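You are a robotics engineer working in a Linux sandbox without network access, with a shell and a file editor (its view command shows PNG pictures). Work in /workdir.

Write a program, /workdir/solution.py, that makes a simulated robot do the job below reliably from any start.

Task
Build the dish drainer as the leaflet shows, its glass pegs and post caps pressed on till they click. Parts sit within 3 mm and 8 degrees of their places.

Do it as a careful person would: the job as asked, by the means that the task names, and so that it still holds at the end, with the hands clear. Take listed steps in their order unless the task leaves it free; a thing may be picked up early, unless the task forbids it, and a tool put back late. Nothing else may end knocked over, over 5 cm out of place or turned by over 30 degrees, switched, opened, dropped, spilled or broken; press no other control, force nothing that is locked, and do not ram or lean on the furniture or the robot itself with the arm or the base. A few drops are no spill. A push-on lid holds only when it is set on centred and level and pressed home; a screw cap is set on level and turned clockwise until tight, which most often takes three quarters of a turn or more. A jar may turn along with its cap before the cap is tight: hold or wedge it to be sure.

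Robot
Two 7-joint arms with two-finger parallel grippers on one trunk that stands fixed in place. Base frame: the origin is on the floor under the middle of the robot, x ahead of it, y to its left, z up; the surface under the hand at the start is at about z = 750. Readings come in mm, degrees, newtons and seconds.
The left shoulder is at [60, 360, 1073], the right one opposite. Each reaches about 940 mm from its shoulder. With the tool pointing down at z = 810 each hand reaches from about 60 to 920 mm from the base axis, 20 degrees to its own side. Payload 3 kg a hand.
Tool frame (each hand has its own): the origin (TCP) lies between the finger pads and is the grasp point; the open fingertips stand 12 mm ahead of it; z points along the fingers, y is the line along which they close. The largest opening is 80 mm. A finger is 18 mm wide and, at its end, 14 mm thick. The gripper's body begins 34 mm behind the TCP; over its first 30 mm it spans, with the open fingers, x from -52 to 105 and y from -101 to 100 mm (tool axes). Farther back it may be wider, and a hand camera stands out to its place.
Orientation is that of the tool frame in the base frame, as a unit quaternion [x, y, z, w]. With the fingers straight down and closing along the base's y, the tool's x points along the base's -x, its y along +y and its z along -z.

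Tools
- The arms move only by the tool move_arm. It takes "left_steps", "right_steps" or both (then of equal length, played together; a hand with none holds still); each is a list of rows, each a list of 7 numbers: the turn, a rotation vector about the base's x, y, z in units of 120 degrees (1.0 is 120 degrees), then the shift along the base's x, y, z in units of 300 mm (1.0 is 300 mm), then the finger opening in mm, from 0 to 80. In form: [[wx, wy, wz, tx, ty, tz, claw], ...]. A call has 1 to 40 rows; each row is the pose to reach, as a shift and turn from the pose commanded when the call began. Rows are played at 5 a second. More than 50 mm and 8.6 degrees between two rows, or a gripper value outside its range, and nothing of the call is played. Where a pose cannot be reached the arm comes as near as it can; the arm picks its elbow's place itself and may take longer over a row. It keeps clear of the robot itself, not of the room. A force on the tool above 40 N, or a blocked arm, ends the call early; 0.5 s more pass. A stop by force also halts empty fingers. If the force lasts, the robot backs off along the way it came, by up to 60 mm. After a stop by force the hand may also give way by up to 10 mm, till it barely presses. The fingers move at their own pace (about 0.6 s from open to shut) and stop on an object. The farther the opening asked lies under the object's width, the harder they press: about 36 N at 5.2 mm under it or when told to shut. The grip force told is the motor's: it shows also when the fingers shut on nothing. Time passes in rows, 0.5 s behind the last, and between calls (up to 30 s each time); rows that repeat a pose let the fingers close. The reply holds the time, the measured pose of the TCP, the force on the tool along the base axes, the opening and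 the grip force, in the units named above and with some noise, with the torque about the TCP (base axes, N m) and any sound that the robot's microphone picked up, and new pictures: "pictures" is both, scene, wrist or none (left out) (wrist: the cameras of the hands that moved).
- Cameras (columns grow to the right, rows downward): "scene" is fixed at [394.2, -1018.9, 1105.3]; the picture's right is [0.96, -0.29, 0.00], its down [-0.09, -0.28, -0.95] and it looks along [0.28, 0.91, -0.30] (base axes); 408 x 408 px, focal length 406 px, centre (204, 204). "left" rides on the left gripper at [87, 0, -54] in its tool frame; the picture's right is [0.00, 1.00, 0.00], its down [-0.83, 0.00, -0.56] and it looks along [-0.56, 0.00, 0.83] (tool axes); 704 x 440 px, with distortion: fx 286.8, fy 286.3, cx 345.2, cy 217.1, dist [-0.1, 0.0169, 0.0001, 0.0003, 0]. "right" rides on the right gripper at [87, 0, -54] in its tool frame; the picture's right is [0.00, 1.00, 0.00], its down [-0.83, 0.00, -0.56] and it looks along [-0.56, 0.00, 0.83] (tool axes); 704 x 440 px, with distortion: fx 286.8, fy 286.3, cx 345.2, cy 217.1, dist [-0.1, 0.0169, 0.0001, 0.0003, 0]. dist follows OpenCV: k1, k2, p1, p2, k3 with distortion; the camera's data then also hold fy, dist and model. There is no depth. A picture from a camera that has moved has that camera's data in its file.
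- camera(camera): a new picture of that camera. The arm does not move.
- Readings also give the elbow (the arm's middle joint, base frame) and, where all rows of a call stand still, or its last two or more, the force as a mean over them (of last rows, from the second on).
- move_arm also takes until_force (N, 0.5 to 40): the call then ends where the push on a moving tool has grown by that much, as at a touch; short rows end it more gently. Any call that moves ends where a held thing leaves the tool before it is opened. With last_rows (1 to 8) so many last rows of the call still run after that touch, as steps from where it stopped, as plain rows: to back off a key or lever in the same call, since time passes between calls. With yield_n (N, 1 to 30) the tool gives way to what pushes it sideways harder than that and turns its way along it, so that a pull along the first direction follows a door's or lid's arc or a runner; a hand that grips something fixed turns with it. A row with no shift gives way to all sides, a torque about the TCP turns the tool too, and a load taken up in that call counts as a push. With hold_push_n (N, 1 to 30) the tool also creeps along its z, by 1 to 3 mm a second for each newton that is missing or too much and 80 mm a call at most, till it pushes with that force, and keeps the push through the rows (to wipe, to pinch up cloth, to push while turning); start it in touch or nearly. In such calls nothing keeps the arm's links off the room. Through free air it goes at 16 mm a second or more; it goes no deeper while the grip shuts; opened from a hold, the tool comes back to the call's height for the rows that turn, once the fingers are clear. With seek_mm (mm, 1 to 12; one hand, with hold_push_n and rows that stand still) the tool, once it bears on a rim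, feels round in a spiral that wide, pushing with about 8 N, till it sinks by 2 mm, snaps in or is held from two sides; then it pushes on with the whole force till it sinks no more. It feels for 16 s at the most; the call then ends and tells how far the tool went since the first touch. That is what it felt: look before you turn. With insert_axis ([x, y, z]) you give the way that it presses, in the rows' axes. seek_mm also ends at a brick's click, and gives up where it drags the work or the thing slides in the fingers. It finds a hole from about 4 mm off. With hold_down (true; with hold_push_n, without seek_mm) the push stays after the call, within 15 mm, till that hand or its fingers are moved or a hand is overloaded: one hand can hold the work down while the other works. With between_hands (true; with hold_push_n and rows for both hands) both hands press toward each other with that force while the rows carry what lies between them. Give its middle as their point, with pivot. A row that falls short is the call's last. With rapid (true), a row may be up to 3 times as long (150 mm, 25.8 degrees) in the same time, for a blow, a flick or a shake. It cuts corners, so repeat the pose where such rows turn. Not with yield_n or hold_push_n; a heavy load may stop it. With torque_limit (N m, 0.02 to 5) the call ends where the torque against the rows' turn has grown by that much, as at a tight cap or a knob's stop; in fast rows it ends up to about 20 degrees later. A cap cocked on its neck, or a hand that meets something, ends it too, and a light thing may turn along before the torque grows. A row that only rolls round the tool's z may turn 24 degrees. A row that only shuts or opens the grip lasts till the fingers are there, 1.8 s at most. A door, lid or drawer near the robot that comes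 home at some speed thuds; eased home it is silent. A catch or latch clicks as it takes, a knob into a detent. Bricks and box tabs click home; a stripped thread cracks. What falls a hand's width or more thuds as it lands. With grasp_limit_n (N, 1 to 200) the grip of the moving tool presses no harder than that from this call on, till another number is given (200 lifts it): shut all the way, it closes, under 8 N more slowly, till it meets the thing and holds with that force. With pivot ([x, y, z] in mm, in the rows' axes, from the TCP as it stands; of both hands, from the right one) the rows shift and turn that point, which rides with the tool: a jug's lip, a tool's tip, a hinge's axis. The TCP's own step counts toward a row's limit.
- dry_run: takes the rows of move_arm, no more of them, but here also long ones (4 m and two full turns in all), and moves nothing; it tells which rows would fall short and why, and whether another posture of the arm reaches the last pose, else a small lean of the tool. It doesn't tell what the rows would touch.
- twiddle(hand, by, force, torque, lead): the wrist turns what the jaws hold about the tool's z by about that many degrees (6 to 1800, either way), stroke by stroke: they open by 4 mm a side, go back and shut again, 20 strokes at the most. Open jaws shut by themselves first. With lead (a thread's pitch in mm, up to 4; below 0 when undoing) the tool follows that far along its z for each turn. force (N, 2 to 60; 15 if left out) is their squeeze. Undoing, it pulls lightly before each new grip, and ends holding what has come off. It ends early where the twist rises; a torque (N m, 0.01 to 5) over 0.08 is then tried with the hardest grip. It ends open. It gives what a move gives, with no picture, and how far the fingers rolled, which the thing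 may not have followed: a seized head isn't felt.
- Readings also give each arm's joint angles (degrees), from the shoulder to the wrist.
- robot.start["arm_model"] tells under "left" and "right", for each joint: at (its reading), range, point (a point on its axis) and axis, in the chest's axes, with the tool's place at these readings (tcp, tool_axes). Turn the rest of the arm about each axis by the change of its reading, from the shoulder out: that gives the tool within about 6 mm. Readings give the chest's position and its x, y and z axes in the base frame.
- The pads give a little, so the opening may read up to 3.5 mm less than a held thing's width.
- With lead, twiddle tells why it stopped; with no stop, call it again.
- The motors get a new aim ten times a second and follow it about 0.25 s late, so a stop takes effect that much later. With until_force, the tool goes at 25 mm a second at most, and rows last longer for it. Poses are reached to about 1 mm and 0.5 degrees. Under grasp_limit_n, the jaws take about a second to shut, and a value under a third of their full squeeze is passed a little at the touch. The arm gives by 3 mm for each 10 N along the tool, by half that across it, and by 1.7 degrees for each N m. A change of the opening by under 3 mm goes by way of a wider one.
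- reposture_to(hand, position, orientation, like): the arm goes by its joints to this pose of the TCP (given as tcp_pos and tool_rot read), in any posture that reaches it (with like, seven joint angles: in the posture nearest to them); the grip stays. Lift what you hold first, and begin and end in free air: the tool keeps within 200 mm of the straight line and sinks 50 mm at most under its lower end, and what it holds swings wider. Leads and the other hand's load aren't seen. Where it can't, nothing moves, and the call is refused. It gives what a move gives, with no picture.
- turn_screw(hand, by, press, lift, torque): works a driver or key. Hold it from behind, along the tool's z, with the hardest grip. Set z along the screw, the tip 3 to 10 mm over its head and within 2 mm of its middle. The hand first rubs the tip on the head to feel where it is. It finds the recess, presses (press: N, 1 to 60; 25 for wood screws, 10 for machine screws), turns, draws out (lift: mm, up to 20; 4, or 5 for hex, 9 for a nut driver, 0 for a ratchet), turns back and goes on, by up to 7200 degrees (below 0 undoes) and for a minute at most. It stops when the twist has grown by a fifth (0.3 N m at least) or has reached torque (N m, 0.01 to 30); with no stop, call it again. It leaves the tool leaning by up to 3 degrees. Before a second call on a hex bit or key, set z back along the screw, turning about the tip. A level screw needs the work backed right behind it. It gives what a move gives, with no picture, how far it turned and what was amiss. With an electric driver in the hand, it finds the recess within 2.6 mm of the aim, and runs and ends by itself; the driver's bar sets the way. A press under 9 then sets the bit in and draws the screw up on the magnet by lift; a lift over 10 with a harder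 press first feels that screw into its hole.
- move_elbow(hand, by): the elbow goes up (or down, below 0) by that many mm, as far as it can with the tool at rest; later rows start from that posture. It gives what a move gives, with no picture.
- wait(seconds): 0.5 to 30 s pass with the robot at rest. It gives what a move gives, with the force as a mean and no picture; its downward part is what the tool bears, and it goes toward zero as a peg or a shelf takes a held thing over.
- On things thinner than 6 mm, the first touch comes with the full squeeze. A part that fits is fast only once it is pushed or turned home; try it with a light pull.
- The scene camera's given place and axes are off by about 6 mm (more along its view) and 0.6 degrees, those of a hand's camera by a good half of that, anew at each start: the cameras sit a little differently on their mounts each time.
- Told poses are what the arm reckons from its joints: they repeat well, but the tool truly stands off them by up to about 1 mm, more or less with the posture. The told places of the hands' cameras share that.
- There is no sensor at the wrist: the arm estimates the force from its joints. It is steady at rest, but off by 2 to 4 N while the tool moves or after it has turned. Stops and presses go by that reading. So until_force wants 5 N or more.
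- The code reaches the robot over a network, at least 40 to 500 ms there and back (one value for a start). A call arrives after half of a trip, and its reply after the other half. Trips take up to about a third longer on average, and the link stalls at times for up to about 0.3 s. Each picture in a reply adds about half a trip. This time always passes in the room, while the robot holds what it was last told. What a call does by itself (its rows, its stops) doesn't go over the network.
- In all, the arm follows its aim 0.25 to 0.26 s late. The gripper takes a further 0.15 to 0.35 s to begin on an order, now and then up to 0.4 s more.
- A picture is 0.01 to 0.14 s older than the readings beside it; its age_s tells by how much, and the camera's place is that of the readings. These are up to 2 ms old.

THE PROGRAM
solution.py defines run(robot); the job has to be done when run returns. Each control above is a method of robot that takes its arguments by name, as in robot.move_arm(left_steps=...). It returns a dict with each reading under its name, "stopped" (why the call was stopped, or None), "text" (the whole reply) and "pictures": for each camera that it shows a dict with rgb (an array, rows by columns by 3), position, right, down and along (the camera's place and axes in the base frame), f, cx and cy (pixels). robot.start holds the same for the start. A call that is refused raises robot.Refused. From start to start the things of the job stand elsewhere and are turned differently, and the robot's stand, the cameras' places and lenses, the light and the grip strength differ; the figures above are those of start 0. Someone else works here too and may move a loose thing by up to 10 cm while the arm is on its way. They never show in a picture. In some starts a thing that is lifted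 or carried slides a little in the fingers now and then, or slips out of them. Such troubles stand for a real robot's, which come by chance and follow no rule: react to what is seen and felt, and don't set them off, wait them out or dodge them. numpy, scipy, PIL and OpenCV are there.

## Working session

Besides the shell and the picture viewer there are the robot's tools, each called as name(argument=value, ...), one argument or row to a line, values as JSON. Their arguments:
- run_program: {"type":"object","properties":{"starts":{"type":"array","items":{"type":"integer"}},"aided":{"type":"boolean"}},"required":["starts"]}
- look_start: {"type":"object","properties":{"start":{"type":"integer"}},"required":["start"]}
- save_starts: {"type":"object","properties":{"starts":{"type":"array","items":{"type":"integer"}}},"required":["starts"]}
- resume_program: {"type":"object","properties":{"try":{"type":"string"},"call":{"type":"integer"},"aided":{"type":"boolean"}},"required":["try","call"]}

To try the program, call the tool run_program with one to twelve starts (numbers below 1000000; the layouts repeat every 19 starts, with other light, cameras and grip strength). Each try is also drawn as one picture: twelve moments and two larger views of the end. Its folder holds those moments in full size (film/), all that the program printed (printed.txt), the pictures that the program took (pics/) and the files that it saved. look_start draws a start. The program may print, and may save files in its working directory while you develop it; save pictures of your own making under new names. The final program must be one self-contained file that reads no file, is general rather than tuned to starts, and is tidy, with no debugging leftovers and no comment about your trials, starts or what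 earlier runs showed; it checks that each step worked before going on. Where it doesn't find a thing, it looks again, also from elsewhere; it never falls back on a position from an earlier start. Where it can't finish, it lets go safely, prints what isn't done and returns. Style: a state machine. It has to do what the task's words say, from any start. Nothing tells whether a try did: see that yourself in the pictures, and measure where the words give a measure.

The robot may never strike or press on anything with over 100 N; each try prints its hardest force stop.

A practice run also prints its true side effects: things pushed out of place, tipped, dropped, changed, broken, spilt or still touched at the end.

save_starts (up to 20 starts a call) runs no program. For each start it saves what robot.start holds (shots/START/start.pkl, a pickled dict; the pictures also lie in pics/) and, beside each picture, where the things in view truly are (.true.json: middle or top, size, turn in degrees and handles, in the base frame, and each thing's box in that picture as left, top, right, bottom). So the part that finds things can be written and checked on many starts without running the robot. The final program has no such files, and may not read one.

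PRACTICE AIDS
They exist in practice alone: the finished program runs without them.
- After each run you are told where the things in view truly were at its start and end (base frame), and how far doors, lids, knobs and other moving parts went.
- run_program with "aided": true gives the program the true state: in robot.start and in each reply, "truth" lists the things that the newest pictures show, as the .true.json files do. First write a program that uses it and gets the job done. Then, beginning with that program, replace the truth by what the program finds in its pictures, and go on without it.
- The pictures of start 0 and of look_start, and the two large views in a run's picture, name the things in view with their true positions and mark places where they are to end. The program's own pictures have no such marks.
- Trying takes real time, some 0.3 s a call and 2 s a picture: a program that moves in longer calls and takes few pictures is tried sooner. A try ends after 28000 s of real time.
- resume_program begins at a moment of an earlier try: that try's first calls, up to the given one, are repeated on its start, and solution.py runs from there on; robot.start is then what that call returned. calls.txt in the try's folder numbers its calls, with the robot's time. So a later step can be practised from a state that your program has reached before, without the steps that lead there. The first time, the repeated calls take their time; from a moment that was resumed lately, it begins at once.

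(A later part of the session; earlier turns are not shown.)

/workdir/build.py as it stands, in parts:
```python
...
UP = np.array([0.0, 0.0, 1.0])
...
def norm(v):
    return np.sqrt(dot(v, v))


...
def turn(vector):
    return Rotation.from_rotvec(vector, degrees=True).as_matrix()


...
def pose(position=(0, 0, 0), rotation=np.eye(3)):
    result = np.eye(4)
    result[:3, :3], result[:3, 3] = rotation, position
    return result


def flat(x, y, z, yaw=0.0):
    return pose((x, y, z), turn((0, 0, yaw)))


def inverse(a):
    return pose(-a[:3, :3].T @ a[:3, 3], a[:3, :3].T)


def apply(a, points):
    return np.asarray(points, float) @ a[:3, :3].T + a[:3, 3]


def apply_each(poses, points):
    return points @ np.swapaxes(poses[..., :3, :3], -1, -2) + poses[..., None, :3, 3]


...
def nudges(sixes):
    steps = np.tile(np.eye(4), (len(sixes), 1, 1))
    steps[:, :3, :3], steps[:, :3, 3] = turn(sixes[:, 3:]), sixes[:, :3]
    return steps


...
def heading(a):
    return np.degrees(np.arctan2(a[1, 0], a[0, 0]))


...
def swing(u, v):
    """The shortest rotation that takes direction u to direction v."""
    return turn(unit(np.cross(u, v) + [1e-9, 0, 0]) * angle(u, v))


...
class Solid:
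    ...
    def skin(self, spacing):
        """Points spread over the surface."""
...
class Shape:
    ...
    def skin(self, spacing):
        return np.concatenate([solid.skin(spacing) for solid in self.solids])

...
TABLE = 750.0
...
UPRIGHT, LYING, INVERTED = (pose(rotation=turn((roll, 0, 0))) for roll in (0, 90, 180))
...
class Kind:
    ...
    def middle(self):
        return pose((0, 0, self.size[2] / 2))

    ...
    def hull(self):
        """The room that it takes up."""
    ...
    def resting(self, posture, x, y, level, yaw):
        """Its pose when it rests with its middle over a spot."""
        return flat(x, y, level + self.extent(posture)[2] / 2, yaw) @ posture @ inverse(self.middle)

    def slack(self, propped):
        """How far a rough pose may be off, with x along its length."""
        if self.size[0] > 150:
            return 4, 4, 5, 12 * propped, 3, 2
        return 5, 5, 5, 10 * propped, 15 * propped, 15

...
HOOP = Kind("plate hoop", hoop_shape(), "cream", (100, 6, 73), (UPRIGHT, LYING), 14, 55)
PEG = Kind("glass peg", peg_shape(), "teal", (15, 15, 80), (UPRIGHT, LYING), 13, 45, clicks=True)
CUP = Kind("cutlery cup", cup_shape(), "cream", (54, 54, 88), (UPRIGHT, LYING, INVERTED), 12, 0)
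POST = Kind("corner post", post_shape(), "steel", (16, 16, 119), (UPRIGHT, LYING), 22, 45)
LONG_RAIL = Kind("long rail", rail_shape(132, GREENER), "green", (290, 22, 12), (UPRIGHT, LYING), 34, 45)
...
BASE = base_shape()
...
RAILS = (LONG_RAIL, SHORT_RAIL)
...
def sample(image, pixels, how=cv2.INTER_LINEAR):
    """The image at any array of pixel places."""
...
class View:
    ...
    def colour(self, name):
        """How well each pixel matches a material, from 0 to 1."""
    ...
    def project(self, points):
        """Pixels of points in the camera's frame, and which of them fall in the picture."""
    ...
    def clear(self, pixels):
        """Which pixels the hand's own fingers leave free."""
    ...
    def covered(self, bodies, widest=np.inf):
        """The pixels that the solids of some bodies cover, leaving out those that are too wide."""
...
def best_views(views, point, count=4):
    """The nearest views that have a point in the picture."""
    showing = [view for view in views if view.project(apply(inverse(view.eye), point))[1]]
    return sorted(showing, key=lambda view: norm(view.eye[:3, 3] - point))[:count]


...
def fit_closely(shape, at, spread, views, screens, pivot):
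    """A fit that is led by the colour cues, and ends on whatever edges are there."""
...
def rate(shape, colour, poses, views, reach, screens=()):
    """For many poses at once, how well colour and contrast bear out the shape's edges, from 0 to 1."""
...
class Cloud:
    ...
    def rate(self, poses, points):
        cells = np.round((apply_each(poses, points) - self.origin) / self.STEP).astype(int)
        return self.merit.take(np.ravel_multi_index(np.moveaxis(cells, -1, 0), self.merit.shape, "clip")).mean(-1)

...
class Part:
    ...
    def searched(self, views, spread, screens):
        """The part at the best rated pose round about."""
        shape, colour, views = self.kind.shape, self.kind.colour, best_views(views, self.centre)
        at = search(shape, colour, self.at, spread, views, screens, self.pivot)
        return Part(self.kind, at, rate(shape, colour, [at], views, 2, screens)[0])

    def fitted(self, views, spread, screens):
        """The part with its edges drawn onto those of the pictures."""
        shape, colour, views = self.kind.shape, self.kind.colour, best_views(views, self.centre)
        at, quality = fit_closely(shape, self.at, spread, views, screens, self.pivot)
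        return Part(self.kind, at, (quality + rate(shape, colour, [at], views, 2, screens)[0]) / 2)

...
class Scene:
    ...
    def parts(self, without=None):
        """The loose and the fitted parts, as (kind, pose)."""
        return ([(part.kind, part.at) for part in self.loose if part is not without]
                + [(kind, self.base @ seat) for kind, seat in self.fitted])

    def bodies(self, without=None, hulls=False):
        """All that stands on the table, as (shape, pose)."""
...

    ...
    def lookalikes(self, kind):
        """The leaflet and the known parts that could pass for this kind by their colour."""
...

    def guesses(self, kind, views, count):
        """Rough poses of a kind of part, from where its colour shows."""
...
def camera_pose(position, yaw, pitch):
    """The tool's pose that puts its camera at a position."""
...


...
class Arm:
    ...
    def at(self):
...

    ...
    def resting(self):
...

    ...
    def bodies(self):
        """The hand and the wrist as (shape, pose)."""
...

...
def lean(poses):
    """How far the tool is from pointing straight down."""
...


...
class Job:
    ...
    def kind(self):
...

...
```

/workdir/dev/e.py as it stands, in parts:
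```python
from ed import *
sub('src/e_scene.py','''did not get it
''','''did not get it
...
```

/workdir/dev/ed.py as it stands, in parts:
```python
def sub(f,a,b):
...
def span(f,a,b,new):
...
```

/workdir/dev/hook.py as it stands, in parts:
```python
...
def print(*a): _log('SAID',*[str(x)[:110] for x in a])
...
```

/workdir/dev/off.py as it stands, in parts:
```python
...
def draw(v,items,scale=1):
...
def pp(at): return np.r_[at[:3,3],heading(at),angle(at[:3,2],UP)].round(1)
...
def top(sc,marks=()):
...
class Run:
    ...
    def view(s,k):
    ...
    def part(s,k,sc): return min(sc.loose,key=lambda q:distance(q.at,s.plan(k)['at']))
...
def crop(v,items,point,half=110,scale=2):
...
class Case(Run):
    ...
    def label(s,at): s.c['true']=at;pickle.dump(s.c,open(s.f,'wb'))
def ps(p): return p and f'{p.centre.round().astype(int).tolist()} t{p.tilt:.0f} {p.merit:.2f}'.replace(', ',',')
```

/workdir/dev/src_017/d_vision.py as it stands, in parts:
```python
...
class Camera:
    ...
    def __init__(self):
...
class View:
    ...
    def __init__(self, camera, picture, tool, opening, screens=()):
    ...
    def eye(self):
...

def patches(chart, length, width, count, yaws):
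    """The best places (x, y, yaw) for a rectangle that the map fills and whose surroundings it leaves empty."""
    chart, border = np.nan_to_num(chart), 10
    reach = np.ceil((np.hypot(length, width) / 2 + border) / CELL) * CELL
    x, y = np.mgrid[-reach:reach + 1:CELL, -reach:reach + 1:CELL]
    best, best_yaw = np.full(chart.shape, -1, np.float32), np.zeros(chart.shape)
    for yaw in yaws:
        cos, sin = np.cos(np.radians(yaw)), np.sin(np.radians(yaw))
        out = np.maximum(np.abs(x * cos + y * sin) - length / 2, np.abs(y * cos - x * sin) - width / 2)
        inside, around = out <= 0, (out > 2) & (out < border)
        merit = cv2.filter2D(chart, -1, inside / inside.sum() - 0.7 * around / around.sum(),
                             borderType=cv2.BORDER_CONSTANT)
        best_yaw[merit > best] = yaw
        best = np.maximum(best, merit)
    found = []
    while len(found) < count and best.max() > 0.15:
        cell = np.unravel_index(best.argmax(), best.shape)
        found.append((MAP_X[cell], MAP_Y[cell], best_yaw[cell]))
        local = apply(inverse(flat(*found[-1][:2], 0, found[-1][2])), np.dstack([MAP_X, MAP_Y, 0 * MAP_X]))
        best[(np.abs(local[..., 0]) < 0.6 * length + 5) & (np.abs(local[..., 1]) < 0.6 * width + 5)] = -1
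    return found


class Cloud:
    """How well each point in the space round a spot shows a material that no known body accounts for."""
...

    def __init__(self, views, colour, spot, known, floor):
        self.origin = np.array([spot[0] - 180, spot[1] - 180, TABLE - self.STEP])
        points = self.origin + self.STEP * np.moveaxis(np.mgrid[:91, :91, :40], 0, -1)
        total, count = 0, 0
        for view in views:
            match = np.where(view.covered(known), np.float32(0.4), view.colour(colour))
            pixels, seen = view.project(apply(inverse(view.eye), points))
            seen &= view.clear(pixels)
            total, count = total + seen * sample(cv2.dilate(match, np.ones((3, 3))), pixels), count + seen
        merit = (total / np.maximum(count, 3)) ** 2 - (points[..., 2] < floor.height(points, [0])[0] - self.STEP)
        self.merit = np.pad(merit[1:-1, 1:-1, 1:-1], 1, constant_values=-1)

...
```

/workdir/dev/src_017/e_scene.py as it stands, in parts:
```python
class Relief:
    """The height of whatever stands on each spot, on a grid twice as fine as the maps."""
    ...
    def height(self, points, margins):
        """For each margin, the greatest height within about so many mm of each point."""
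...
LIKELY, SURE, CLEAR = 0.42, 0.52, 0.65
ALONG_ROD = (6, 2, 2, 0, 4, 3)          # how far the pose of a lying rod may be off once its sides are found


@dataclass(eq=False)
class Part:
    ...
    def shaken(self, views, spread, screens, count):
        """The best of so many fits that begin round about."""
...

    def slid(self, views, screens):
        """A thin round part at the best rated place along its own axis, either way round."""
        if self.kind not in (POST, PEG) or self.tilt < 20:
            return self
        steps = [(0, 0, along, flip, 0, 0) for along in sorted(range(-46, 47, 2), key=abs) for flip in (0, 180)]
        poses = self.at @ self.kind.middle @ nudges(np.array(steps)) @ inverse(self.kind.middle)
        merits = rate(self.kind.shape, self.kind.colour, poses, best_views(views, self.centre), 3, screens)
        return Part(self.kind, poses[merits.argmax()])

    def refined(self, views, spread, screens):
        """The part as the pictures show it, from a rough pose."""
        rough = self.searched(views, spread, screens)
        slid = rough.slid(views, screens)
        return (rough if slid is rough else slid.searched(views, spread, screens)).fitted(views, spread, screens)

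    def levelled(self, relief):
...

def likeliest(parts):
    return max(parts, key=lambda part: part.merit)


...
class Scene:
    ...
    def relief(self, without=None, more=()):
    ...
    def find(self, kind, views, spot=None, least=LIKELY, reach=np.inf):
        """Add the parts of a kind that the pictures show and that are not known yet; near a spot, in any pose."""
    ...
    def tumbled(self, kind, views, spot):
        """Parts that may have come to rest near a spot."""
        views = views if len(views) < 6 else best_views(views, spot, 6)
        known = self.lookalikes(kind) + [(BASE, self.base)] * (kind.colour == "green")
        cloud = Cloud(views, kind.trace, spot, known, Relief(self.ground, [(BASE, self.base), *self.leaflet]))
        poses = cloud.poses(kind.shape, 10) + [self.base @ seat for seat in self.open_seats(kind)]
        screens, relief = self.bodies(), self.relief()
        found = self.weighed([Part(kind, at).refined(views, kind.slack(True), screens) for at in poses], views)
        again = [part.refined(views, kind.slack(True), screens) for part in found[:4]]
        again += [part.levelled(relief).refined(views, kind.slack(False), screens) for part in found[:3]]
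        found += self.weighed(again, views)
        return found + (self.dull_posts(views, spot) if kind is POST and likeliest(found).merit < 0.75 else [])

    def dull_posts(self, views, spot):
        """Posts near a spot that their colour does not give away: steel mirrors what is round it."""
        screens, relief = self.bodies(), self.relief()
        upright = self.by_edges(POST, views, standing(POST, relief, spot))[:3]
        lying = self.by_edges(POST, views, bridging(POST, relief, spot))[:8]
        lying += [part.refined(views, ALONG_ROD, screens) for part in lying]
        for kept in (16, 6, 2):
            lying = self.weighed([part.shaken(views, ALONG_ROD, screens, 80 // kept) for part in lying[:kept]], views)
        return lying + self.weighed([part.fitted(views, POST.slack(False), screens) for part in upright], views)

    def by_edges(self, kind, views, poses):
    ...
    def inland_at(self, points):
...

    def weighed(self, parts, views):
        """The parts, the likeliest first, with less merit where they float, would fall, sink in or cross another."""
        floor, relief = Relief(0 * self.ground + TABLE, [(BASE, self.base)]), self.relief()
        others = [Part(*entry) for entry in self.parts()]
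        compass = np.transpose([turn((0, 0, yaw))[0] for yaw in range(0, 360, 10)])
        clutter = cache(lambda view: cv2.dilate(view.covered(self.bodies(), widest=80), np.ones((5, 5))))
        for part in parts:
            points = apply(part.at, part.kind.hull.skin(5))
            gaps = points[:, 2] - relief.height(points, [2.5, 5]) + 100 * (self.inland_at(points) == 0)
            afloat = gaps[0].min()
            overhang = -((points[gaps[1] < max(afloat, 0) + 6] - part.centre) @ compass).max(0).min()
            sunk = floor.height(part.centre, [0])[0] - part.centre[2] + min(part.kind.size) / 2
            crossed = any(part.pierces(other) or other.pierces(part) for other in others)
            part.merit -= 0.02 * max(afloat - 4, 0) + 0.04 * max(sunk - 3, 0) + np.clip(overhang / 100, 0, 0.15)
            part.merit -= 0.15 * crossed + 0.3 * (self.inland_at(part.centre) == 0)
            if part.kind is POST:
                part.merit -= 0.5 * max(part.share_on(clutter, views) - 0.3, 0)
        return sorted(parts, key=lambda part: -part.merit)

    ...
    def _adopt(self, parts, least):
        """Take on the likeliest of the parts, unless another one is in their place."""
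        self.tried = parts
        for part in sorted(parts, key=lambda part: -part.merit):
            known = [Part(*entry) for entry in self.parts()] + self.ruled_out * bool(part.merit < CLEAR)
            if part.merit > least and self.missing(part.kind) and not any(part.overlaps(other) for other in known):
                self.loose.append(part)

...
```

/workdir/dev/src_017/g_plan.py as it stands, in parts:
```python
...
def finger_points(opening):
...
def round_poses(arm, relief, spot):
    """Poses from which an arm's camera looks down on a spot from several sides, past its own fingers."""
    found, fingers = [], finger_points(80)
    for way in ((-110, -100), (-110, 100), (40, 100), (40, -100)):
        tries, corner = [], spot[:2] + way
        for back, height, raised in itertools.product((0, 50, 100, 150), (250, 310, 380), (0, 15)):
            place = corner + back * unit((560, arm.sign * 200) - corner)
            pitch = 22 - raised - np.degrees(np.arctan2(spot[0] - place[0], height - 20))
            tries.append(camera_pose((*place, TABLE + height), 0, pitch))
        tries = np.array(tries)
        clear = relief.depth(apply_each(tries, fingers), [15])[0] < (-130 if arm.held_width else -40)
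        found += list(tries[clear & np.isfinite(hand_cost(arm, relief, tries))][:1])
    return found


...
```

View /workdir/view/a.png

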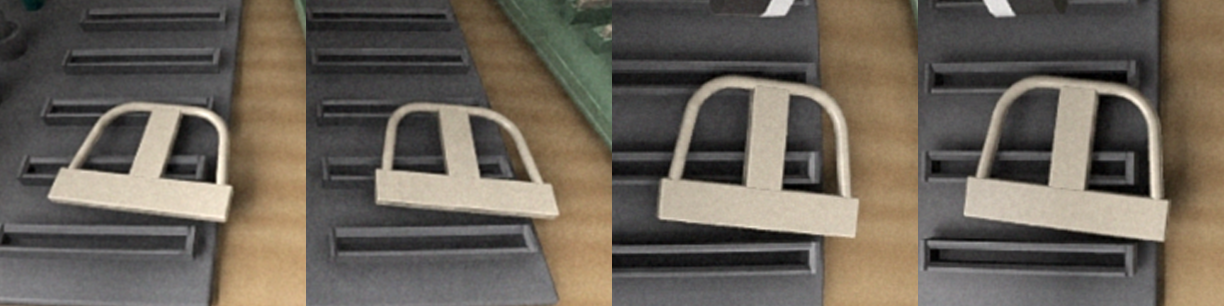

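```bash
cd /workdir/dev && export OMP_NUM_THREADS=1 && cat > t1.py <<'E'
from off import *
C=Case('017_130_31')
P=np.array([579,272,774.])
for v in C.vs:
    u=v.project(apply(inverse(v.eye),P))[0];print(sample(v.chroma,u[None])[0]-v.camera.wood,sample(v.light,u[None]),sample(v.colour('cream'),u[None]),v.camera.wood,v.rgb[int(u[1]),int(u[0])])
E
python t1.py; cat ../src/c_models.py | sed -n 150,246p
```

```text
[-0.13  0.18] [5.16] [1.] [ 0.19 -0.29] [182 172 153]
[-0.12  0.18] [4.95] [1.] [ 0.19 -0.29] [148 139 123]
[-0.12  0.19] [5.14] [1.] [ 0.19 -0.29] [179 168 152]
[-0.13  0.19] [5.1] [1.] [ 0.19 -0.29] [170 160 147]
    shape.box(-36, 0, -95, -50, 16, 40)
    shape.box(89, 0, -76, -38, 17, 18)
    shape.box(50, 0, -110, -64, 25, 8)
    shape.box(0, 0, -155, -108, 36, 90)
    shape.cylinder(0, 0, -260, -108, 48)
    return shape


UPRIGHT, LYING, INVERTED = (pose(rotation=turn((roll, 0, 0))) for roll in (0, 90, 180))


@dataclass(eq=False)
class Kind:
    """A sort of part. Its frame has the origin under its middle and z up."""
    name: str
    shape: Shape
    colour: str
    size: tuple         # along x, y and z
    postures: tuple     # how it can come to rest
    depth: float        # how far it travels in or on its mate
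    topple: float       # how far it may lean when it is let go to lie flat
    clicks: bool = False

    @property
    def is_round(self):
        return self.size[0] == self.size[1]

    @property
    def trace(self):
        """The colour that it is sought by."""
        return "shine" if self.colour == "steel" else self.colour

    @property
    def middle(self):
        return pose((0, 0, self.size[2] / 2))

    @cached_property
    def hull(self):
        """The room that it takes up."""
        shape = Shape()
        if self.is_round:
            shape.cylinder(0, 0, 0, self.size[2], self.size[0] / 2)
        else:
            shape.box(0, 0, 0, self.size[2], self.size[0] / 2, self.size[1] / 2)
        return shape

    def resting(self, posture, x, y, level, yaw):
        """Its pose when it rests with its middle over a spot."""
        return flat(x, y, level + self.extent(posture)[2] / 2, yaw) @ posture @ inverse(self.middle)

    def slack(self, propped):
        """How far a rough pose may be off, with x along its length."""
        if self.size[0] > 150:
            return 4, 4, 5, 12 * propped, 3, 2
        return 5, 5, 5, 10 * propped, 15 * propped, 15

    def extent(self, posture):
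        return np.abs(posture[:3, :3]) @ self.size


HOOP = Kind("plate hoop", hoop_shape(), "cream", (100, 6, 73), (UPRIGHT, LYING), 14, 55)
PEG = Kind("glass peg", peg_shape(), "teal", (15, 15, 80), (UPRIGHT, LYING), 13, 45, clicks=True)
CUP = Kind("cutlery cup", cup_shape(), "cream", (54, 54, 88), (UPRIGHT, LYING, INVERTED), 12, 0)
POST = Kind("corner post", post_shape(), "steel", (16, 16, 119), (UPRIGHT, LYING), 22, 45)
LONG_RAIL = Kind("long rail", rail_shape(132, GREENER), "green", (290, 22, 12), (UPRIGHT, LYING), 34, 45)
SHORT_RAIL = Kind("short rail", rail_shape(76, PALER), "cream", (178, 22, 12), (UPRIGHT, LYING), 22, 45)
CAP = Kind("post cap", cap_shape(), "teal", (21, 21, 17), (UPRIGHT, LYING, INVERTED), 10, 24, clicks=True)

HAND = hand_shape()
BASE = base_shape()
LEAFLET = leaflet_shape()
LEAFLET_LEAN = pose(rotation=turn((0, -60, 0)))

# The steps of the leaflet in their order, with the places in the base's frame.
STEPS = [
    (HOOP, [flat(x, 0, FLOOR, 90) for x in SLOTS]),
    (PEG, [flat(x, y, FLOOR) for x, y in STUDS]),
    (CUP, [flat(*CUP_SEAT, FLOOR)]),
    (POST, [flat(x, y, FLOOR) for x, y in SOCKETS]),
    (LONG_RAIL, [flat(0, y, SHOULDER) for y in (-76, 76)]),
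    (SHORT_RAIL, [flat(x, 0, SHOULDER + 12, 90) for x in (-132, 132)]),
    (CAP, [flat(x, y, SHOULDER + 24) for x, y in SOCKETS]),
]
KINDS = [kind for kind, _ in STEPS]
RAILS = (LONG_RAIL, SHORT_RAIL)
FRAME = (POST, *RAILS)

# How the upright parts come packed, in the tray's frame.
PACKED = {HOOP: [flat(45 * k - 127.8, -40.4, PLATE, 90) for k in range(5)],
          POST: [flat(52 * k - 129.8, 65.8, PLATE) for k in range(4)],
          PEG: [flat(52 * k + 78.2, 65.8, PLATE) for k in range(2)]}
TRAY = tray_shape(159, 104, [(*at[:2, 3], 12, 7, 54) for at in PACKED[HOOP]]
                  + [(*at[:2, 3], 12, 10, 10) for at in PACKED[POST]])
RAIL_TRAY = tray_shape(159, 104, [(x, y, 10, 7, 15) for x in (-80, 80) for y in (30, 82)]
                       + [(x, y, 10, 7, 16) for x in (-110, -10) for y in (-81, -29)])
```

```bash
cd /workdir/dev && export OMP_NUM_THREADS=1 && cat > t1.py <<'E'
from off import *
C=Case('017_130_31');sc=C.sc;vs=C.vs
P=np.array([579,272,774.])
print([pp(a) for _,a in sc.trays],[pp(a) for _,a in sc.leaflet],[(p.kind.name,ps(p)) for p in sc.loose if p.kind.colour=='cream'])
print([pp(a)[:4] for a in sc.guesses(HOOP,vs,6)][:30:3])
known=sc.lookalikes(HOOP)
print([sample(v.covered(known),v.project(apply(inverse(v.eye),P))[0][None]) for v in vs])
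print(sc.ground[int((579-200)/2.5),int((272+720)/2.5)])
cv2.imwrite('/workdir/view/a.png',cv2.resize(top(sc,[P]),None,fx=.6,fy=.6,interpolation=cv2.INTER_AREA)[...,::-1])
E
python t1.py
```

```text
[array([654.5, 337.3, 750. ,  -0.1,   0. ]), array([ 654.7, -243.4,  750. ,    0. ,    0. ])] [array([913.4,  15.6, 750. ,  -1.5,  60. ])] [('short rail', '[563,-384,764] t4 0.93'), ('short rail', '[498,-277,765] t1 0.93'), ('cutlery cup', '[796,287,801] t0 0.92')]
[array([1030. ,  632.5,  750. ,    9. ]), array([540. , 642.5, 775. ,   0. ]), array([383.5, 595. , 778. ,  90. ]), array([420. , 631.5, 778. ,  -0. ]), array([458.9, -83.1, 753. , -87. ]), array([ 421.9,  443.6,  753. , -177. ]), array([383.5,  32.5, 753. ,  90. ]), array([420.,  69., 753.,  -0.]), array([461.5, 180. , 753. , -90. ]), array([ 428.8,  378.7,  753. , -174. ])]
[array([0.], dtype=float32), array([0.], dtype=float32), array([0.], dtype=float32), array([0.], dtype=float32)]
750.0
```

View /workdir/view/a.png

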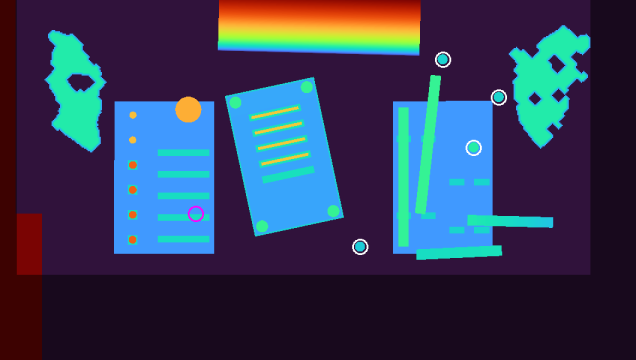

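```bash
cd /workdir/dev && export OMP_NUM_THREADS=1 && cat > e1.py <<'E'
from ed import *
sub('src/d_vision.py','def patches(chart, length, width, count, yaws):','def patches(chart, length, width, count, yaws, allowed=True):')
sub('src/d_vision.py','        best = np.maximum(best, merit)\n','        best = np.maximum(best, merit * allowed)\n')
sub('src/d_vision.py','def __init__(self, views, colour, spot, known, floor):','def __init__(self, views, colour, spot, known, floor, inland_at):')
sub('src/d_vision.py','''            total, count = total + seen * sample(cv2.dilate(match, np.ones((3, 3))), pixels), count + seen
''','''            eye = view.eye[:3, 3]
            behind = eye + (points - eye) * (eye[2] - TABLE) / np.maximum(eye[2] - points[..., 2:], 1)
            trust = seen * np.where(inland_at(behind) > 0, 1, 0.4)
            total, count = total + trust * sample(cv2.dilate(match, np.ones((3, 3))), pixels), count + seen
''')
sub('src/e_scene.py','patches(chart, length, width, count, yaws):','patches(chart, length, width, count, yaws, self.table):')
sub('src/e_scene.py','''        cloud = Cloud(views, kind.trace, spot, known, Relief(self.ground, [(BASE, self.base), *self.leaflet]))
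''','''        floor = Relief(self.ground, [(BASE, self.base), *self.leaflet])
        cloud = Cloud(views, kind.trace, spot, known, floor, self.inland_at)
''')
E
python e1.py; cat > t1.py <<'E'
from off import *
ims=[]
for n,P in (('017_130_31',(579,272,774.)),('017_124_109',(651,-97,839.)),('017_131_78',(614,25,823.))):
    C=Case(n);P=np.array(P);print(C.spot,len(C.vs))
    L=list(C.sc.loose);C.sc.find(C.kind,C.vs,C.spot,.57,260);T=sorted(C.sc.tried,key=lambda p:-p.merit)
    print([ps(p) for p in T[:5]],[ps(p) for p in C.sc.loose if p not in L])
    n_=min(T,key=lambda p:norm(p.centre-P)-30*p.merit);print(ps(n_))
    if 'x130' not in n and '130' not in n:ims.append(np.hstack([crop(v,[(C.kind.shape,n_.at)]*(k==0),P,150,1.05) for k,v in enumerate(C.vs[:4])]))
    else:C.label(n_.at)
cv2.imwrite('/workdir/view/a.png',np.vstack(ims)[...,::-1])
E
python t1.py
```

```text
[532.56 287.3  847.14] 4
['[579,272,770] t90 0.90', '[579,272,770] t90 0.89', '[579,272,770] t90 0.89', '[579,272,770] t90 0.89', '[579,272,770] t90 0.88'] ['[579,272,770] t90 0.90']
[579,272,770] t90 0.90
[ 632.24 -123.64  888.46] 4
['[665,-102,840] t136 0.52', '[652,-97,841] t123 0.43', '[653,-98,838] t121 0.25', '[659,-96,835] t110 0.22', '[683,-114,784] t151 0.17'] []
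[652,-97,841] t123 0.43
[624.06  68.21 916.5 ] 4
['[767,157,794] t141 0.69', '[773,-67,771] t98 0.67', '[759,185,756] t94 0.67', '[779,169,791] t87 0.65', '[776,157,772] t148 0.64'] ['[767,157,794] t141 0.69']
[689,-12,808] t0 0.35
```

View /workdir/view/a.png

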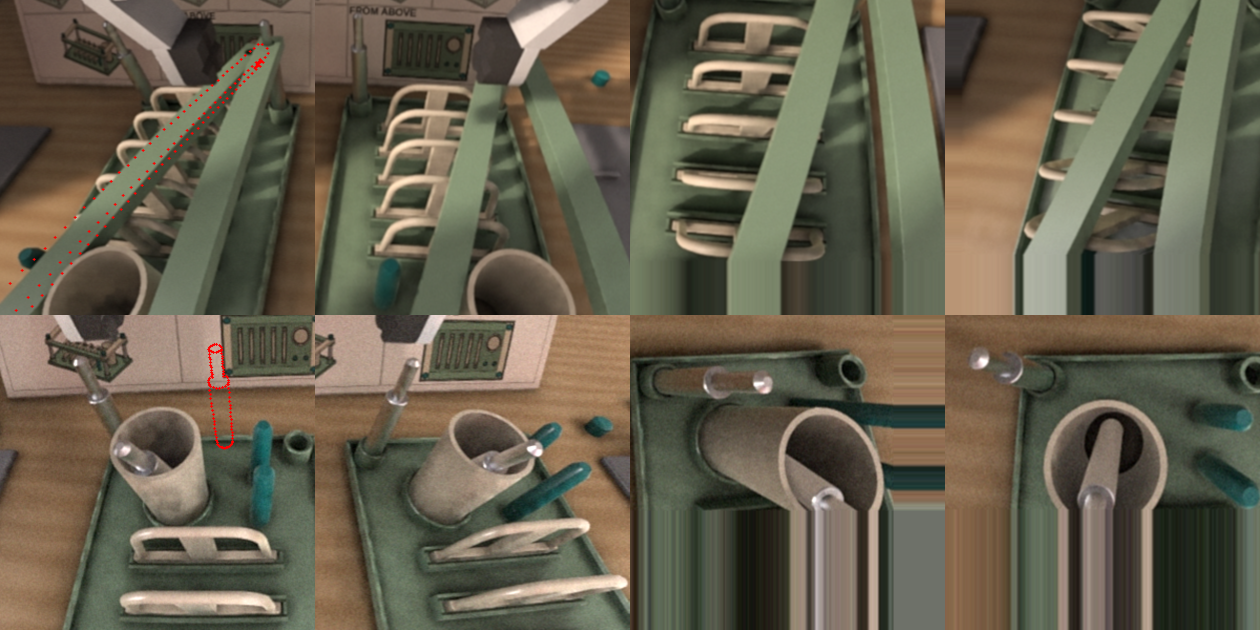

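```bash
cd /workdir/dev && export OMP_NUM_THREADS=1 && sed -n 60,125p ../src/c_models.py
```

```text
    shape.ring((0, 0, 0.7), 7.6, ANY, 1, (0, -1), (1, 0))
    shape.ring((0, 0, 84.3), 7.9, ANY, 1, (1, 0), (0, 1))
    shape.cylinder(0, 0, 1, 84.3, 7.8)
    shape.cylinder(0, 0, 84.3, 116.3, 4.4)
    return shape


def peg_shape():
    shape = Shape(3)
    shape.lathe_outline([(7.4, 1), (6.36, 71.9), (3.95, 79.3)], GREENER)
    shape.cylinder(0, 0, 1, 72, 6.4)
    shape.cylinder(0, 0, 72, 79.3, 4)
    return shape


def cap_shape():
    shape = Shape(2)
    shape.lathe_outline([(10.3, 0.3), (10.35, 14), (7.5, 17.2)], GREENER)
    shape.ring((0, 0, 17.2), 7.5, ANY)
    shape.ring((0, 0, 0), 5, DARKER, -1, (0, -1))
    shape.cylinder(0, 0, 0.2, 14, 10.3)
    shape.cylinder(0, 0, 14, 17.2, 7.5)
    return shape


def cup_shape():
    shape = Shape(4)
    shape.rod((0, 0, 1.5), (0, 0, 88), ANY, 24, 27.7)
    shape.spacing = 8
    shape.lathe_outline([(24, 1.5), (27.7, 88)], ANY)
    shape.ring((0, 0, 88), 24.1, BRIGHTER, -1)
    for low, high, radius in ((1.5, 30, 24), (30, 60, 25.2), (60, 80, 26.5), (80, 88, 27.4)):
        shape.cylinder(0, 0, low, high, radius)
    return shape


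def rail_shape(hole, cue):
    shape = Shape(7)
    shape.block_outline((0, 0, 5.8), (hole + 13, 11.1, 5.8), cue)
    for side in (-1, 1):
        shape.ring((side * hole, 0, 11.4), 4.9, DARKER)
        shape.line((side * hole, side * 10.8, 11.5), (-side * hole, side * 10.8, 11.5), ANY, (0, side, -0.25))
    shape.box(0, 0, 0, 11.4, hole + 13, 11)
    return shape


def tray_shape(half_x, half_y, holders=()):
    shape = Shape(10)
    shape.block_outline((0, 0, PLATE / 2), (half_x, half_y, PLATE / 2), BLUER)
    shape.box(0, 0, 0, PLATE, half_x, half_y)
    for x, y, height, holder_x, holder_y in holders:
        shape.box(x, y, 0, PLATE + height, holder_x, holder_y)
    return shape


def leaflet_shape():
    """The sheet, from the middle of its foot up along x."""
    shape = Shape(10)
    shape.rectangle((148, 0, 0), 148, 210, PALER)
    shape.box(148, 0, -2, 0, 148, 210)
    return shape


def fingertip_marks(opening):
    """The edges of the black pads and their white backs, in the tool frame."""
    shape = Shape(1.5)
```

```bash
cd /workdir/dev && export OMP_NUM_THREADS=1 && cat > t1.py <<'E'
from off import *
def leaning_in(cup):
    feet=[16*turn((0,0,yaw))[0] for yaw in range(120,241,30)]
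    leans=[pose(foot+4*UP,swing(UP,(16,0,84)-foot)) for foot in feet]
    return np.array([cup@flat(0,0,0,yaw)@lean@POST.middle@way@inverse(POST.middle) for yaw in range(0,360,8) for lean in leans for way in (UPRIGHT,INVERTED)])
ims=[]
for n in ['017_131_78','017_128_102','017_126_105','017_125_76','016_119_88','016_117_66','017_122_135','015_102_91']:
    C=Case(n);sc=C.sc;cup=[at for k,at in sc.parts() if k is CUP][0];t=time.time()
    P=leaning_in(cup);m=rate(POST.shape.sketch,None,P,C.vs,3)
    F=sorted([Part(POST,P[i]).fitted(C.vs,(2,2,2,3,3,0),sc.bodies()) for i in np.argsort(-m)[:12]],key=lambda p:-p.merit)
    print(n,m.max().round(2),[ps(p) for p in F[:3]],round(time.time()-t,1))
    if not ims:ims=[crop(v,[(POST.shape,F[0].at)],F[0].centre,70,2.2) for v in C.vs]
cv2.imwrite('/workdir/view/a.png',np.hstack(ims)[...,::-1])
E
python t1.py
```

```text
017_131_78 0.6 ['[615,28,821] t18 0.62', '[616,26,820] t19 0.60', '[617,23,820] t21 0.59'] 0.8
017_128_102 0.51 ['[603,93,820] t161 0.49', '[604,94,820] t160 0.48', '[603,97,821] t162 0.46'] 0.9
017_126_105 0.51 ['[663,66,820] t18 0.00', '[661,62,819] t21 0.00', '[657,66,820] t20 0.00'] 0.0
017_125_76 0.55 ['[716,60,819] t21 0.56', '[716,59,819] t21 0.50', '[719,59,820] t162 0.37'] 0.4
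016_119_88 0.52 ['[606,18,821] t161 0.32', '[605,18,821] t162 0.32', '[608,18,821] t162 0.26'] 0.6
016_117_66 0.59 ['[614,-36,819] t160 0.55', '[607,-34,821] t160 0.55', '[613,-35,819] t160 0.54'] 0.6
017_122_135 0.58 ['[758,188,820] t19 0.64', '[758,191,819] t21 0.59', '[759,195,819] t20 0.59'] 0.4
015_102_91 0.58 ['[647,14,820] t161 0.63', '[650,13,820] t159 0.61', '[649,12,820] t160 0.59'] 0.4
```

View /workdir/view/a.png

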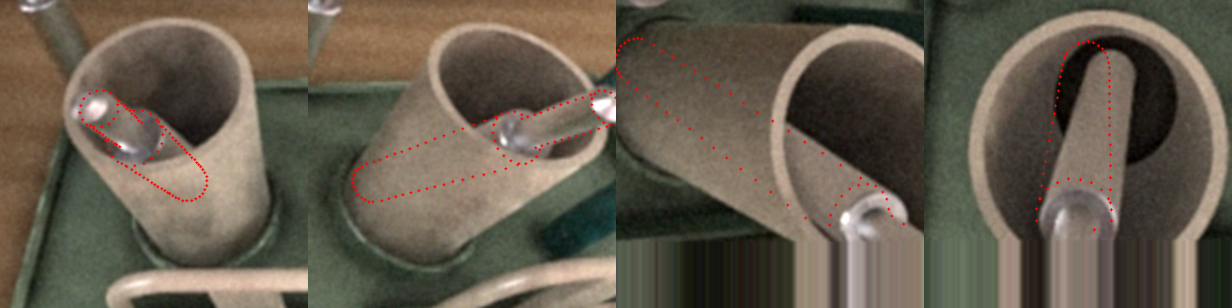

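```bash
cd /workdir/dev && export OMP_NUM_THREADS=1 && cat > t1.py <<'E'
from off import *
def leaning_in(cup):
    feet=[r*turn((0,0,yaw))[0] for yaw in range(120,241,30) for r in(8,16)]
    leans=[pose(foot+7*UP,swing(UP,(16,0,81)-foot)) for foot in feet]
    return np.array([cup@flat(0,0,0,yaw)@lean@POST.middle@way@inverse(POST.middle) for yaw in range(0,360,6) for lean in leans for way in (UPRIGHT,INVERTED)])
def gleam(P,vs):
    ends=apply_each(P,np.outer((0,118),UP));top=ends[np.arange(len(P)),ends[...,2].argmax(1)];t=c=0
    for v in vs:
        px,seen=v.project(apply(inverse(v.eye),top));seen&=v.clear(px)
        t=t+seen*sample(cv2.blur(v.shine,(5,5)),px);c=c+seen
    return t/np.maximum(c,2)
ims=[]
for n in ['017_131_78','017_128_102','017_126_105','017_125_76','016_119_88','016_117_66','017_122_135','015_102_91','015_106_392','015_103_67','016_119_123']:
    C=Case(n);sc=C.sc;cup=[at for k,at in sc.parts() if k is CUP][0];t=time.time()
    P=leaning_in(cup);m=rate(POST.shape.sketch,None,P,C.vs,3)+gleam(P,C.vs)/3
    F=sorted([Part(POST,P[i]).fitted(C.vs,(2,2,2,3,3,3),sc.bodies()) for i in np.argsort(-m)[:12]],key=lambda p:-p.merit)
    fit_=np.array([at for k,at in sc.parts() if k is POST])
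    print(n,m.max().round(2),[ps(p) for p in F[:2]],gleam(np.array([p.at for p in F[:2]]),C.vs),gleam(P,C.vs).max().round(2),gleam(fit_,C.vs) if len(fit_) else '')
E
python t1.py
```

```text
017_131_78 0.95 ['[614,24,823] t17 0.73', '[615,28,823] t18 0.68'] [0.99 0.99] 1.0 [0.  0.  0.8]
017_128_102 0.51 ['[611,85,822] t158 0.45', '[603,90,824] t159 0.44'] [0.02 0.  ] 0.26 [0.34 0.07 0.23]
017_126_105 0.52 ['[654,69,823] t19 0.00', '[659,66,822] t21 0.00'] [0. 0.] 0.0 [0. 0. 0.]
017_125_76 0.64 ['[710,69,823] t161 0.40', '[720,56,824] t15 0.40'] [0.19 0.03] 0.3 [0.1  0.21 0.06]
016_119_88 0.66 ['[600,17,824] t161 0.35', '[602,17,823] t161 0.31'] [0.45 0.5 ] 0.5 [0.71 0.72 0.83]
016_117_66 0.85 ['[613,-49,823] t162 0.47', '[606,-50,824] t163 0.46'] [0.91 0.97] 1.0 [0.08 0.   0.95]
017_122_135 0.59 ['[762,190,822] t19 0.59', '[764,193,825] t17 0.57'] [0.05 0.2 ] 0.24 [0.   0.33 0.44]
015_102_91 0.68 ['[649,4,824] t165 0.47', '[651,3,824] t163 0.37'] [0.38 0.49] 0.49 [0.   0.   0.45]
015_106_392 0.55 ['[720,58,822] t21 0.27', '[719,57,822] t21 0.21'] [0. 0.] 0.0 [0.61 0.88 0.  ]
015_103_67 0.54 ['[752,207,823] t162 0.47', '[750,206,823] t162 0.46'] [0. 0.] 0.0 [0.5  0.5  0.44]
016_119_123 0.64 ['[597,11,824] t163 0.38', '[598,14,824] t164 0.36'] [0.5 0.5] 0.5 [0.75 0.84 0.85]
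```

```bash
cd /workdir/dev && export OMP_NUM_THREADS=1 && cat > e1.py <<'E'
from ed import *
f='src/e_scene.py'
sub(f,'''def likeliest(parts):''','''def leaning_in(cup):
    """The poses in which a post can lean in the cup, either way up."""
    feet = [radius * turn((0, 0, yaw))[0] for yaw in range(120, 241, 30) for radius in (8, 16)]
    leans = [pose(foot + 7 * UP, swing(UP, (16, 0, 81) - foot)) @ POST.middle @ posture @ inverse(POST.middle)
             for foot in feet for posture in (UPRIGHT, INVERTED)]
    return np.concatenate([cup @ flat(0, 0, 0, yaw) @ leans for yaw in range(0, 360, 6)])


def likeliest(parts):''')
sub(f,'''        found += self.weighed(again, views)
''','''        if kind in RAILS:
            again += [part.shaken(views, ALONG_RAIL, screens, 24) for part in found[:3]]
        found += self.weighed(again, views)
''')
sub(f,'''are found

''','''are found
ALONG_RAIL = (8, 2, 2, 35, 1.5, 1)      # the same for a rail

''')
sub(f,'''        return lying + self.weighed([part.fitted(views, POST.slack(False), screens) for part in upright], views)
''','''        upright = [part.fitted(views, POST.slack(False), screens) for part in upright]
        for poses in [leaning_in(at) for kind, at in self.parts() if kind is CUP]:
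            best = poses[np.argsort(-rate(POST.shape.sketch, None, poses, views, 3))[:20]]
            upright.append(likeliest(Part(POST, at).fitted(views, (2, 2, 2, 3, 3, 3), screens) for at in best))
        return lying + self.weighed(upright, views)
''')
sub(f,'''    def weighed(self, parts, views):''','''    def in_cup(self, part):
        """Whether a part is a post that stands in the cup."""
        middles = [apply(inverse(at), part.centre) - 63 * UP for kind, at in self.parts() if kind is CUP]
        return part.kind is POST and abs(part.at[2, 2]) > 0.9 and any(norm(way * (1, 1, 4)) < 22 for way in middles)

    def weighed(self, parts, views):''')
sub(f,'''        for part in parts:
            points = apply(part.at, part.kind.hull.skin(5))
''','''        for part in parts:
            if self.in_cup(part):
                part.merit -= 0.06
                continue
            points = apply(part.at, part.kind.hull.skin(5))
''')
sub(f,'''cv2.dilate(view.covered(self.bodies(), widest=80), np.ones((5, 5))))''','''np.maximum(cv2.dilate(view.covered(self.bodies(), widest=80), np.ones((5, 5))),
                                                view.covered(self.leaflet)))''')
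sub(f,'''            known = [Part(*entry) for entry in self.parts()] + self.ruled_out * bool(part.merit < CLEAR)
''','''            known = [Part(kind, at) for kind, at in self.parts() if not (kind is CUP and self.in_cup(part))]
            known += self.ruled_out * bool(part.merit < CLEAR)
''')
f='src/g_plan.py'
sub(f,'''    found, fingers = [], finger_points(80)
    for way in ((-110''','''    found, fingers = [], finger_points(80)
    level = TABLE + min(relief.height(spot, [30])[0] - TABLE, 100) / 2
    for way in ((-110''')
sub(f,'camera_pose((*place, TABLE + height), 0, pitch)','camera_pose((*place, level + height), 0, pitch)')
E
python e1.py; cat > t1.py <<'E'
from off import *
for n,P in (('017_124_109',(651,-97,839.)),('017_131_78',(614,25,823.))):
    C=Case(n);P=np.array(P)
    L=list(C.sc.loose);C.sc.find(C.kind,C.vs,C.spot,.57,260);T=sorted(C.sc.tried,key=lambda p:-p.merit)
    print([ps(p) for p in T[:5]],[ps(p) for p in C.sc.loose if p not in L])
    n_=min(T,key=lambda p:norm(p.centre-P)-30*p.merit);print(ps(n_))
    if norm(n_.centre-P)<6:C.label(n_.at)
E
python t1.py
```

```text
['[665,-102,840] t136 0.52', '[642,-94,840] t166 0.45', '[652,-97,841] t123 0.43', '[653,-98,838] t121 0.25', '[664,-98,835] t115 0.25'] []
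[652,-97,841] t123 0.43
['[614,24,823] t17 0.67', '[614,24,823] t17 0.67', '[562,50,822] t119 0.43', '[665,204,817] t0 0.42', '[554,44,836] t126 0.40'] ['[614,24,823] t17 0.67']
[614,24,823] t17 0.67
```

```bash
cd /workdir/dev && export OMP_NUM_THREADS=1 && cat > t1.py <<'E'
from off import *
C=Case('017_124_109');sc=C.sc;k=LONG_RAIL;vs=C.vs
c=[Part(k,k.resting(UPRIGHT,651,-97,833,y)).searched(vs,(1,1,1,5,1,2),sc.bodies()) for y in range(-40,41,3)]
p=likeliest(c);print(ps(p),heading(p.at));q=p.fitted(vs,k.slack(True),sc.bodies());print(ps(q),fit_closely(k.shape,q.at,k.slack(True),vs,sc.bodies(),q.pivot)[1],rate(k.shape,k.colour,[q.at],vs,2,sc.bodies()),rate(k.shape.plain,None,[q.at],vs,2,sc.bodies()));print(ps(sc.weighed([q],vs)[0]))
C.label(q.at)
cv2.imwrite('/workdir/view/a.png',np.hstack([draw(v,[(k.shape,q.at)])[60:,130:570] for v in vs[:3]])[...,::-1])
E
python t1.py
```

```text
[652,-98,840] t6 0.55 -21.055110244441813
[651,-97,840] t0 0.73 0.9106753273448126 [0.55] [0.71]
[651,-97,840] t0 0.73
```

View /workdir/view/a.png

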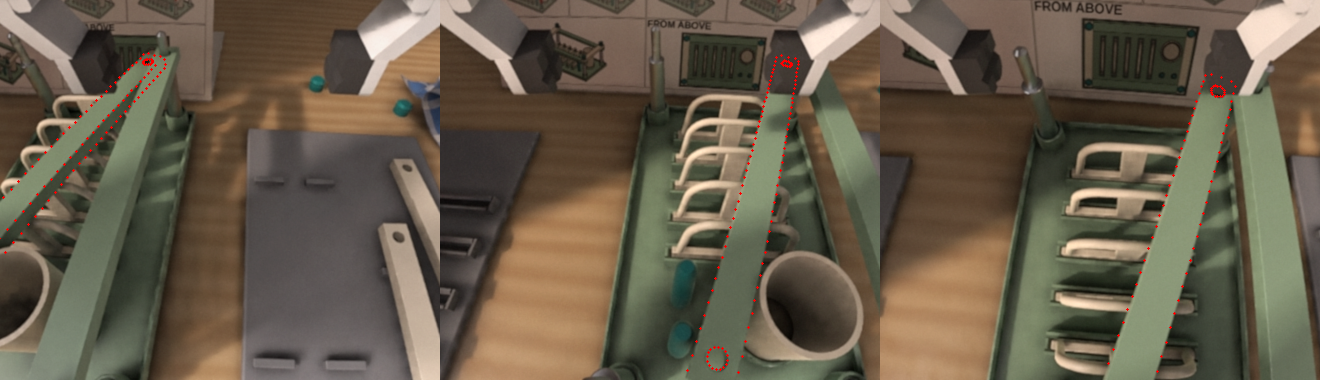

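```bash
cd /workdir/dev && export OMP_NUM_THREADS=1 && cat > e1.py <<'E'
from ed import *
f='src/e_scene.py'
sub(f,'''        if kind in RAILS:
            again += [part.shaken(views, ALONG_RAIL, screens, 24) for part in found[:3]]
''','')
sub(f,'''ALONG_RAIL = (8, 2, 2, 35, 1.5, 1)      # the same for a rail
''','')
span(f,'    def slid(','    def refined(','''    def slid(self, views, screens):
        """A long thin part at the best rated place along its own length, whichever way round."""
        ways = sorted(range(-46, 47, 2), key=abs)
        if self.kind in RAILS:
            steps = [(along, 0, 0, roll, 0, 0) for along in ways if along % 6 == 0 for roll in range(0, 360, 15)]
        elif self.kind in (POST, PEG) and self.tilt > 20:
            steps = [(0, 0, along, flip, 0, 0) for along in ways for flip in (0, 180)]
        else:
            return self
        poses = self.at @ self.kind.middle @ nudges(np.array(steps)) @ inverse(self.kind.middle)
        poses = poses[self.kind.is_round | (poses[:, 2, 2] > -0.1)]
        merits = rate(self.kind.shape, self.kind.colour, poses, best_views(views, self.centre), 3, screens)
        return Part(self.kind, poses[merits.argmax()])

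''')
E
python e1.py; cat > t1.py <<'E'
from off import *
for n,P in (('017_124_109',(651,-97,839.)),):
    C=Case(n);P=np.array(P)
    L=list(C.sc.loose);C.sc.find(C.kind,C.vs,C.spot,.57,260);T=sorted(C.sc.tried,key=lambda p:-p.merit)
    print([ps(p) for p in T[:5]],[ps(p) for p in C.sc.loose if p not in L])
E
python t1.py; timeout 550 python cases.py rail hoop cap cup peg
```

```text
['[651,-97,840] t0 0.73', '[651,-97,840] t0 0.73', '[651,-97,840] t0 0.65', '[664,-102,839] t0 0.62', '[681,-108,839] t0 0.58'] ['[651,-97,840] t0 0.73']
78 15_107_59  peg BAD [685,292,774] t104 .76 true [686,287,769] t106 .00 ph [590,59,788] t147 .39 7s | 15_110_149  cap .60/.29 e1 7s | 16_115_130  cap BAD None true [639,-179,767] t90 .00 ph [922,-43,850] t70 .19 4s | 17_123_122 rail .67/.29 e0 13s | 17_123_220  cap BAD [726,394,765] t0 .86 true [645,257,757] t178 .00 ph None 6s | 17_123_252  cap BAD [553,529,757] t0 .73 true [613,-278,766] t0 .00 ph None 6s | 17_123_266  cap BAD [661,-130,767] t0 .90 true None ph [661,-130,767] t0 .90 8s | 17_127_136 rail BAD [652,128,863] t1 .72 true None ph [652,128,863] t1 .72 15s | 17_129_101 rail BAD [599,-170,817] t22 .81 true [584,-184,809] t118 .00 ph [554,-189,769] t0 .14 12s | 17_129_119 rail .67/.21 e0 13s | 17_129_168  cap BAD None true None ph [689,-66,774] t114 .54 6s
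```

```bash
cd /workdir/dev && export OMP_NUM_THREADS=1 && (timeout 1500 python cases.py "corner post" > posts.out 2>&1 &) ; n=$(grep -n "#22[0-3]-" ../runs/017_start123/log.txt | head -1 | cut -d: -f1); sed -n "$((n-14)),$((n+24))p" ../runs/017_start123/log.txt | cut -c1-210
```

```text
inspect #201-202 t1654 2s (0.77 [-0.8 0.5 -0.8 0.0 0.0 0.0])
grasp #203-203 t1666 0s (0.76)
   ! left 1670.70 thud stopped in row 17 (left hand): the held thing left the tool; the commanded pose is now the measured one (581.60 27.50 918.70) 0.00
SAID Setback: the post cap slipped out of the fingers
look_round #204-207 t1684 9s  ( cap (524 -45 756) 180 0.72) missing (0 0 0 0 0 0 0) base (0.70 0.67 0.66 0.67) [-1.0 0.2 -1.3 0.1]
choose  t1684 11s  == post cap right 11.25 [523.7 -44.6 756.4] -> [582.9 -134.7 779.6] tilt 180 TOPPLE lean 15 54
inspect #208-209 t1718 2s (0.67 [0.9 0.8 -1.6 0.0 0.0 144.4])
grasp #210-210 t1730 0s (0.54)
set_down #211-211 t1742 0s (0.85 0.86 [-6.7 4.5 -7.1] -4.01)
look_round #212-215 t1760 9s  ( cap (580 -136 768) 90 0.88) missing (0 0 0 0 0 0 0) base (0.81 0.70 0.70 0.75) [0.9 -0.0 1.1 0.0]
choose  t1760 13s  == post cap left 2.41 [580.1 -136.3 768.2] -> [725.0 393.5 768.3] tilt 90 TOPPLE lean 15 51
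inspect #216-217 t1793 1s (0.86 [0.0 2.1 0.8 0.1 -1.0 -0.0])
grasp #218-218 t1805 0s (0.74)
set_down #219-219 t1818 0s (0.87 0.85 [-1.0 0.2 11.8] -4.69)
look_round #220-223 t1835 7s  ( cap (726 394 765) 0 0.86) missing (0 0 0 0 0 0 0) base (0.68 0.61 0.57 0.59) [-0.9 -0.4 -0.9 0.1]
choose  t1835 2s  == post cap right 2.30 [446.7 -279.6 766.1] -> [441.6 181.0 868.1] tilt 0 seat lean 15 15
inspect #224-225 t1857 2s (0.72 [0.4 1.0 0.2 0.0 0.0 0.0])
grasp #226-226 t1869 0s (0.53)
align #227-228 t1889 2s (0.60 0.75 [-18.8 12.4 -4.8] 0.56 0.64 [4.3 -0.2 2.5]) base (0.61 0.66) [0.2 1.4 1.4 -0.1]
SAID Setback: the post cap stopped 6 mm above its seat
insert  t1899 0s (wiggle 6.24 True [0.4 0.5 6.2 0.4 -0.2 0.4] )
align #229-229 t1902 2s (0.56 0.58 [-14.1 8.0 -16.5] 0.56 0.58 [-14.1 8.0 -16.5]) base (0.59) [-0.2 -0.0 -0.1 -0.0]
SAID Setback: the post cap stopped 6 mm above its seat
insert  t1914 0s (wiggle 6.38 True [1.0 1.1 6.2 0.4 -0.2 0.2] )
align #230-230 t1916 2s (0.65 0.70 [-3.3 0.8 -16.2] 0.65 0.70 [-3.3 0.8 -16.2]) base (0.61) [-0.4 0.4 -0.1 -0.1]
insert  t1928 0s (wiggle 6.37 True [0.6 0.9 5.3 0.2 -0.1 -0.1] )
   ! right 1929.80 thud  (439.10 188.50 890.90) 29.10
SAID Setback: the post cap does not sit in its place
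verify #231-232 t1942 1s (0.18 [-0.1 0.2 0.1 -0.2 0.3 0.0] 0.22 [0.5 -0.0 0.2 0.6 -0.3 -0.0]) base (0.70 0.81) [0.5 -0.7 0.1 0.1]
choose  t1942 2s  == post cap left 0.43 [442.7 185.0 883.2] -> [441.9 182.6 869.3] tilt 0 seat lean 0 0
SAID Setback: a post cap is not where it was seen
inspect #233-234 t1959 2s (0.34 [10.5 0.6 11.5 75.1 -58.7 -58.7]) base (0.61 0.65) [-1.5 -0.7 -1.3 0.1]
look_round #235-238 t1974 8s  ( cap (645 258 757) 180 0.67) missing (0 0 0 0 0 0 0) base (0.59 0.67 0.55 0.51) [0.9 -0.1 0.1 -0.0]
choose  t1974 10s  == post cap left 10.56 [645.1 258.2 757.2] -> [706.4 443.3 780.5] tilt 180 TOPPLE lean 15 51
inspect #239-240 t1999 1s (0.63 [-0.3 1.0 0.6 -2.0 0.6 -0.0])
grasp #241-241 t2011 0s (0.60)
set_down #242-242 t2021 0s (0.82 0.86 [-5.0 3.3 11.0] -3.74)
look_round #243-246 t2037 7s  ( cap (707 445 766) 86 0.80) missing (0 0 0 0 0 0 0) base (0.65 0.63 0.61 0.54) [-0.2 0.3 -0.4 0.0]
choose  t2037 13s  == post cap left 2.36 [707.2 444.6 766.4] -> [541.0 525.0 760.3] tilt 86 TOPPLE lean 11 51
```

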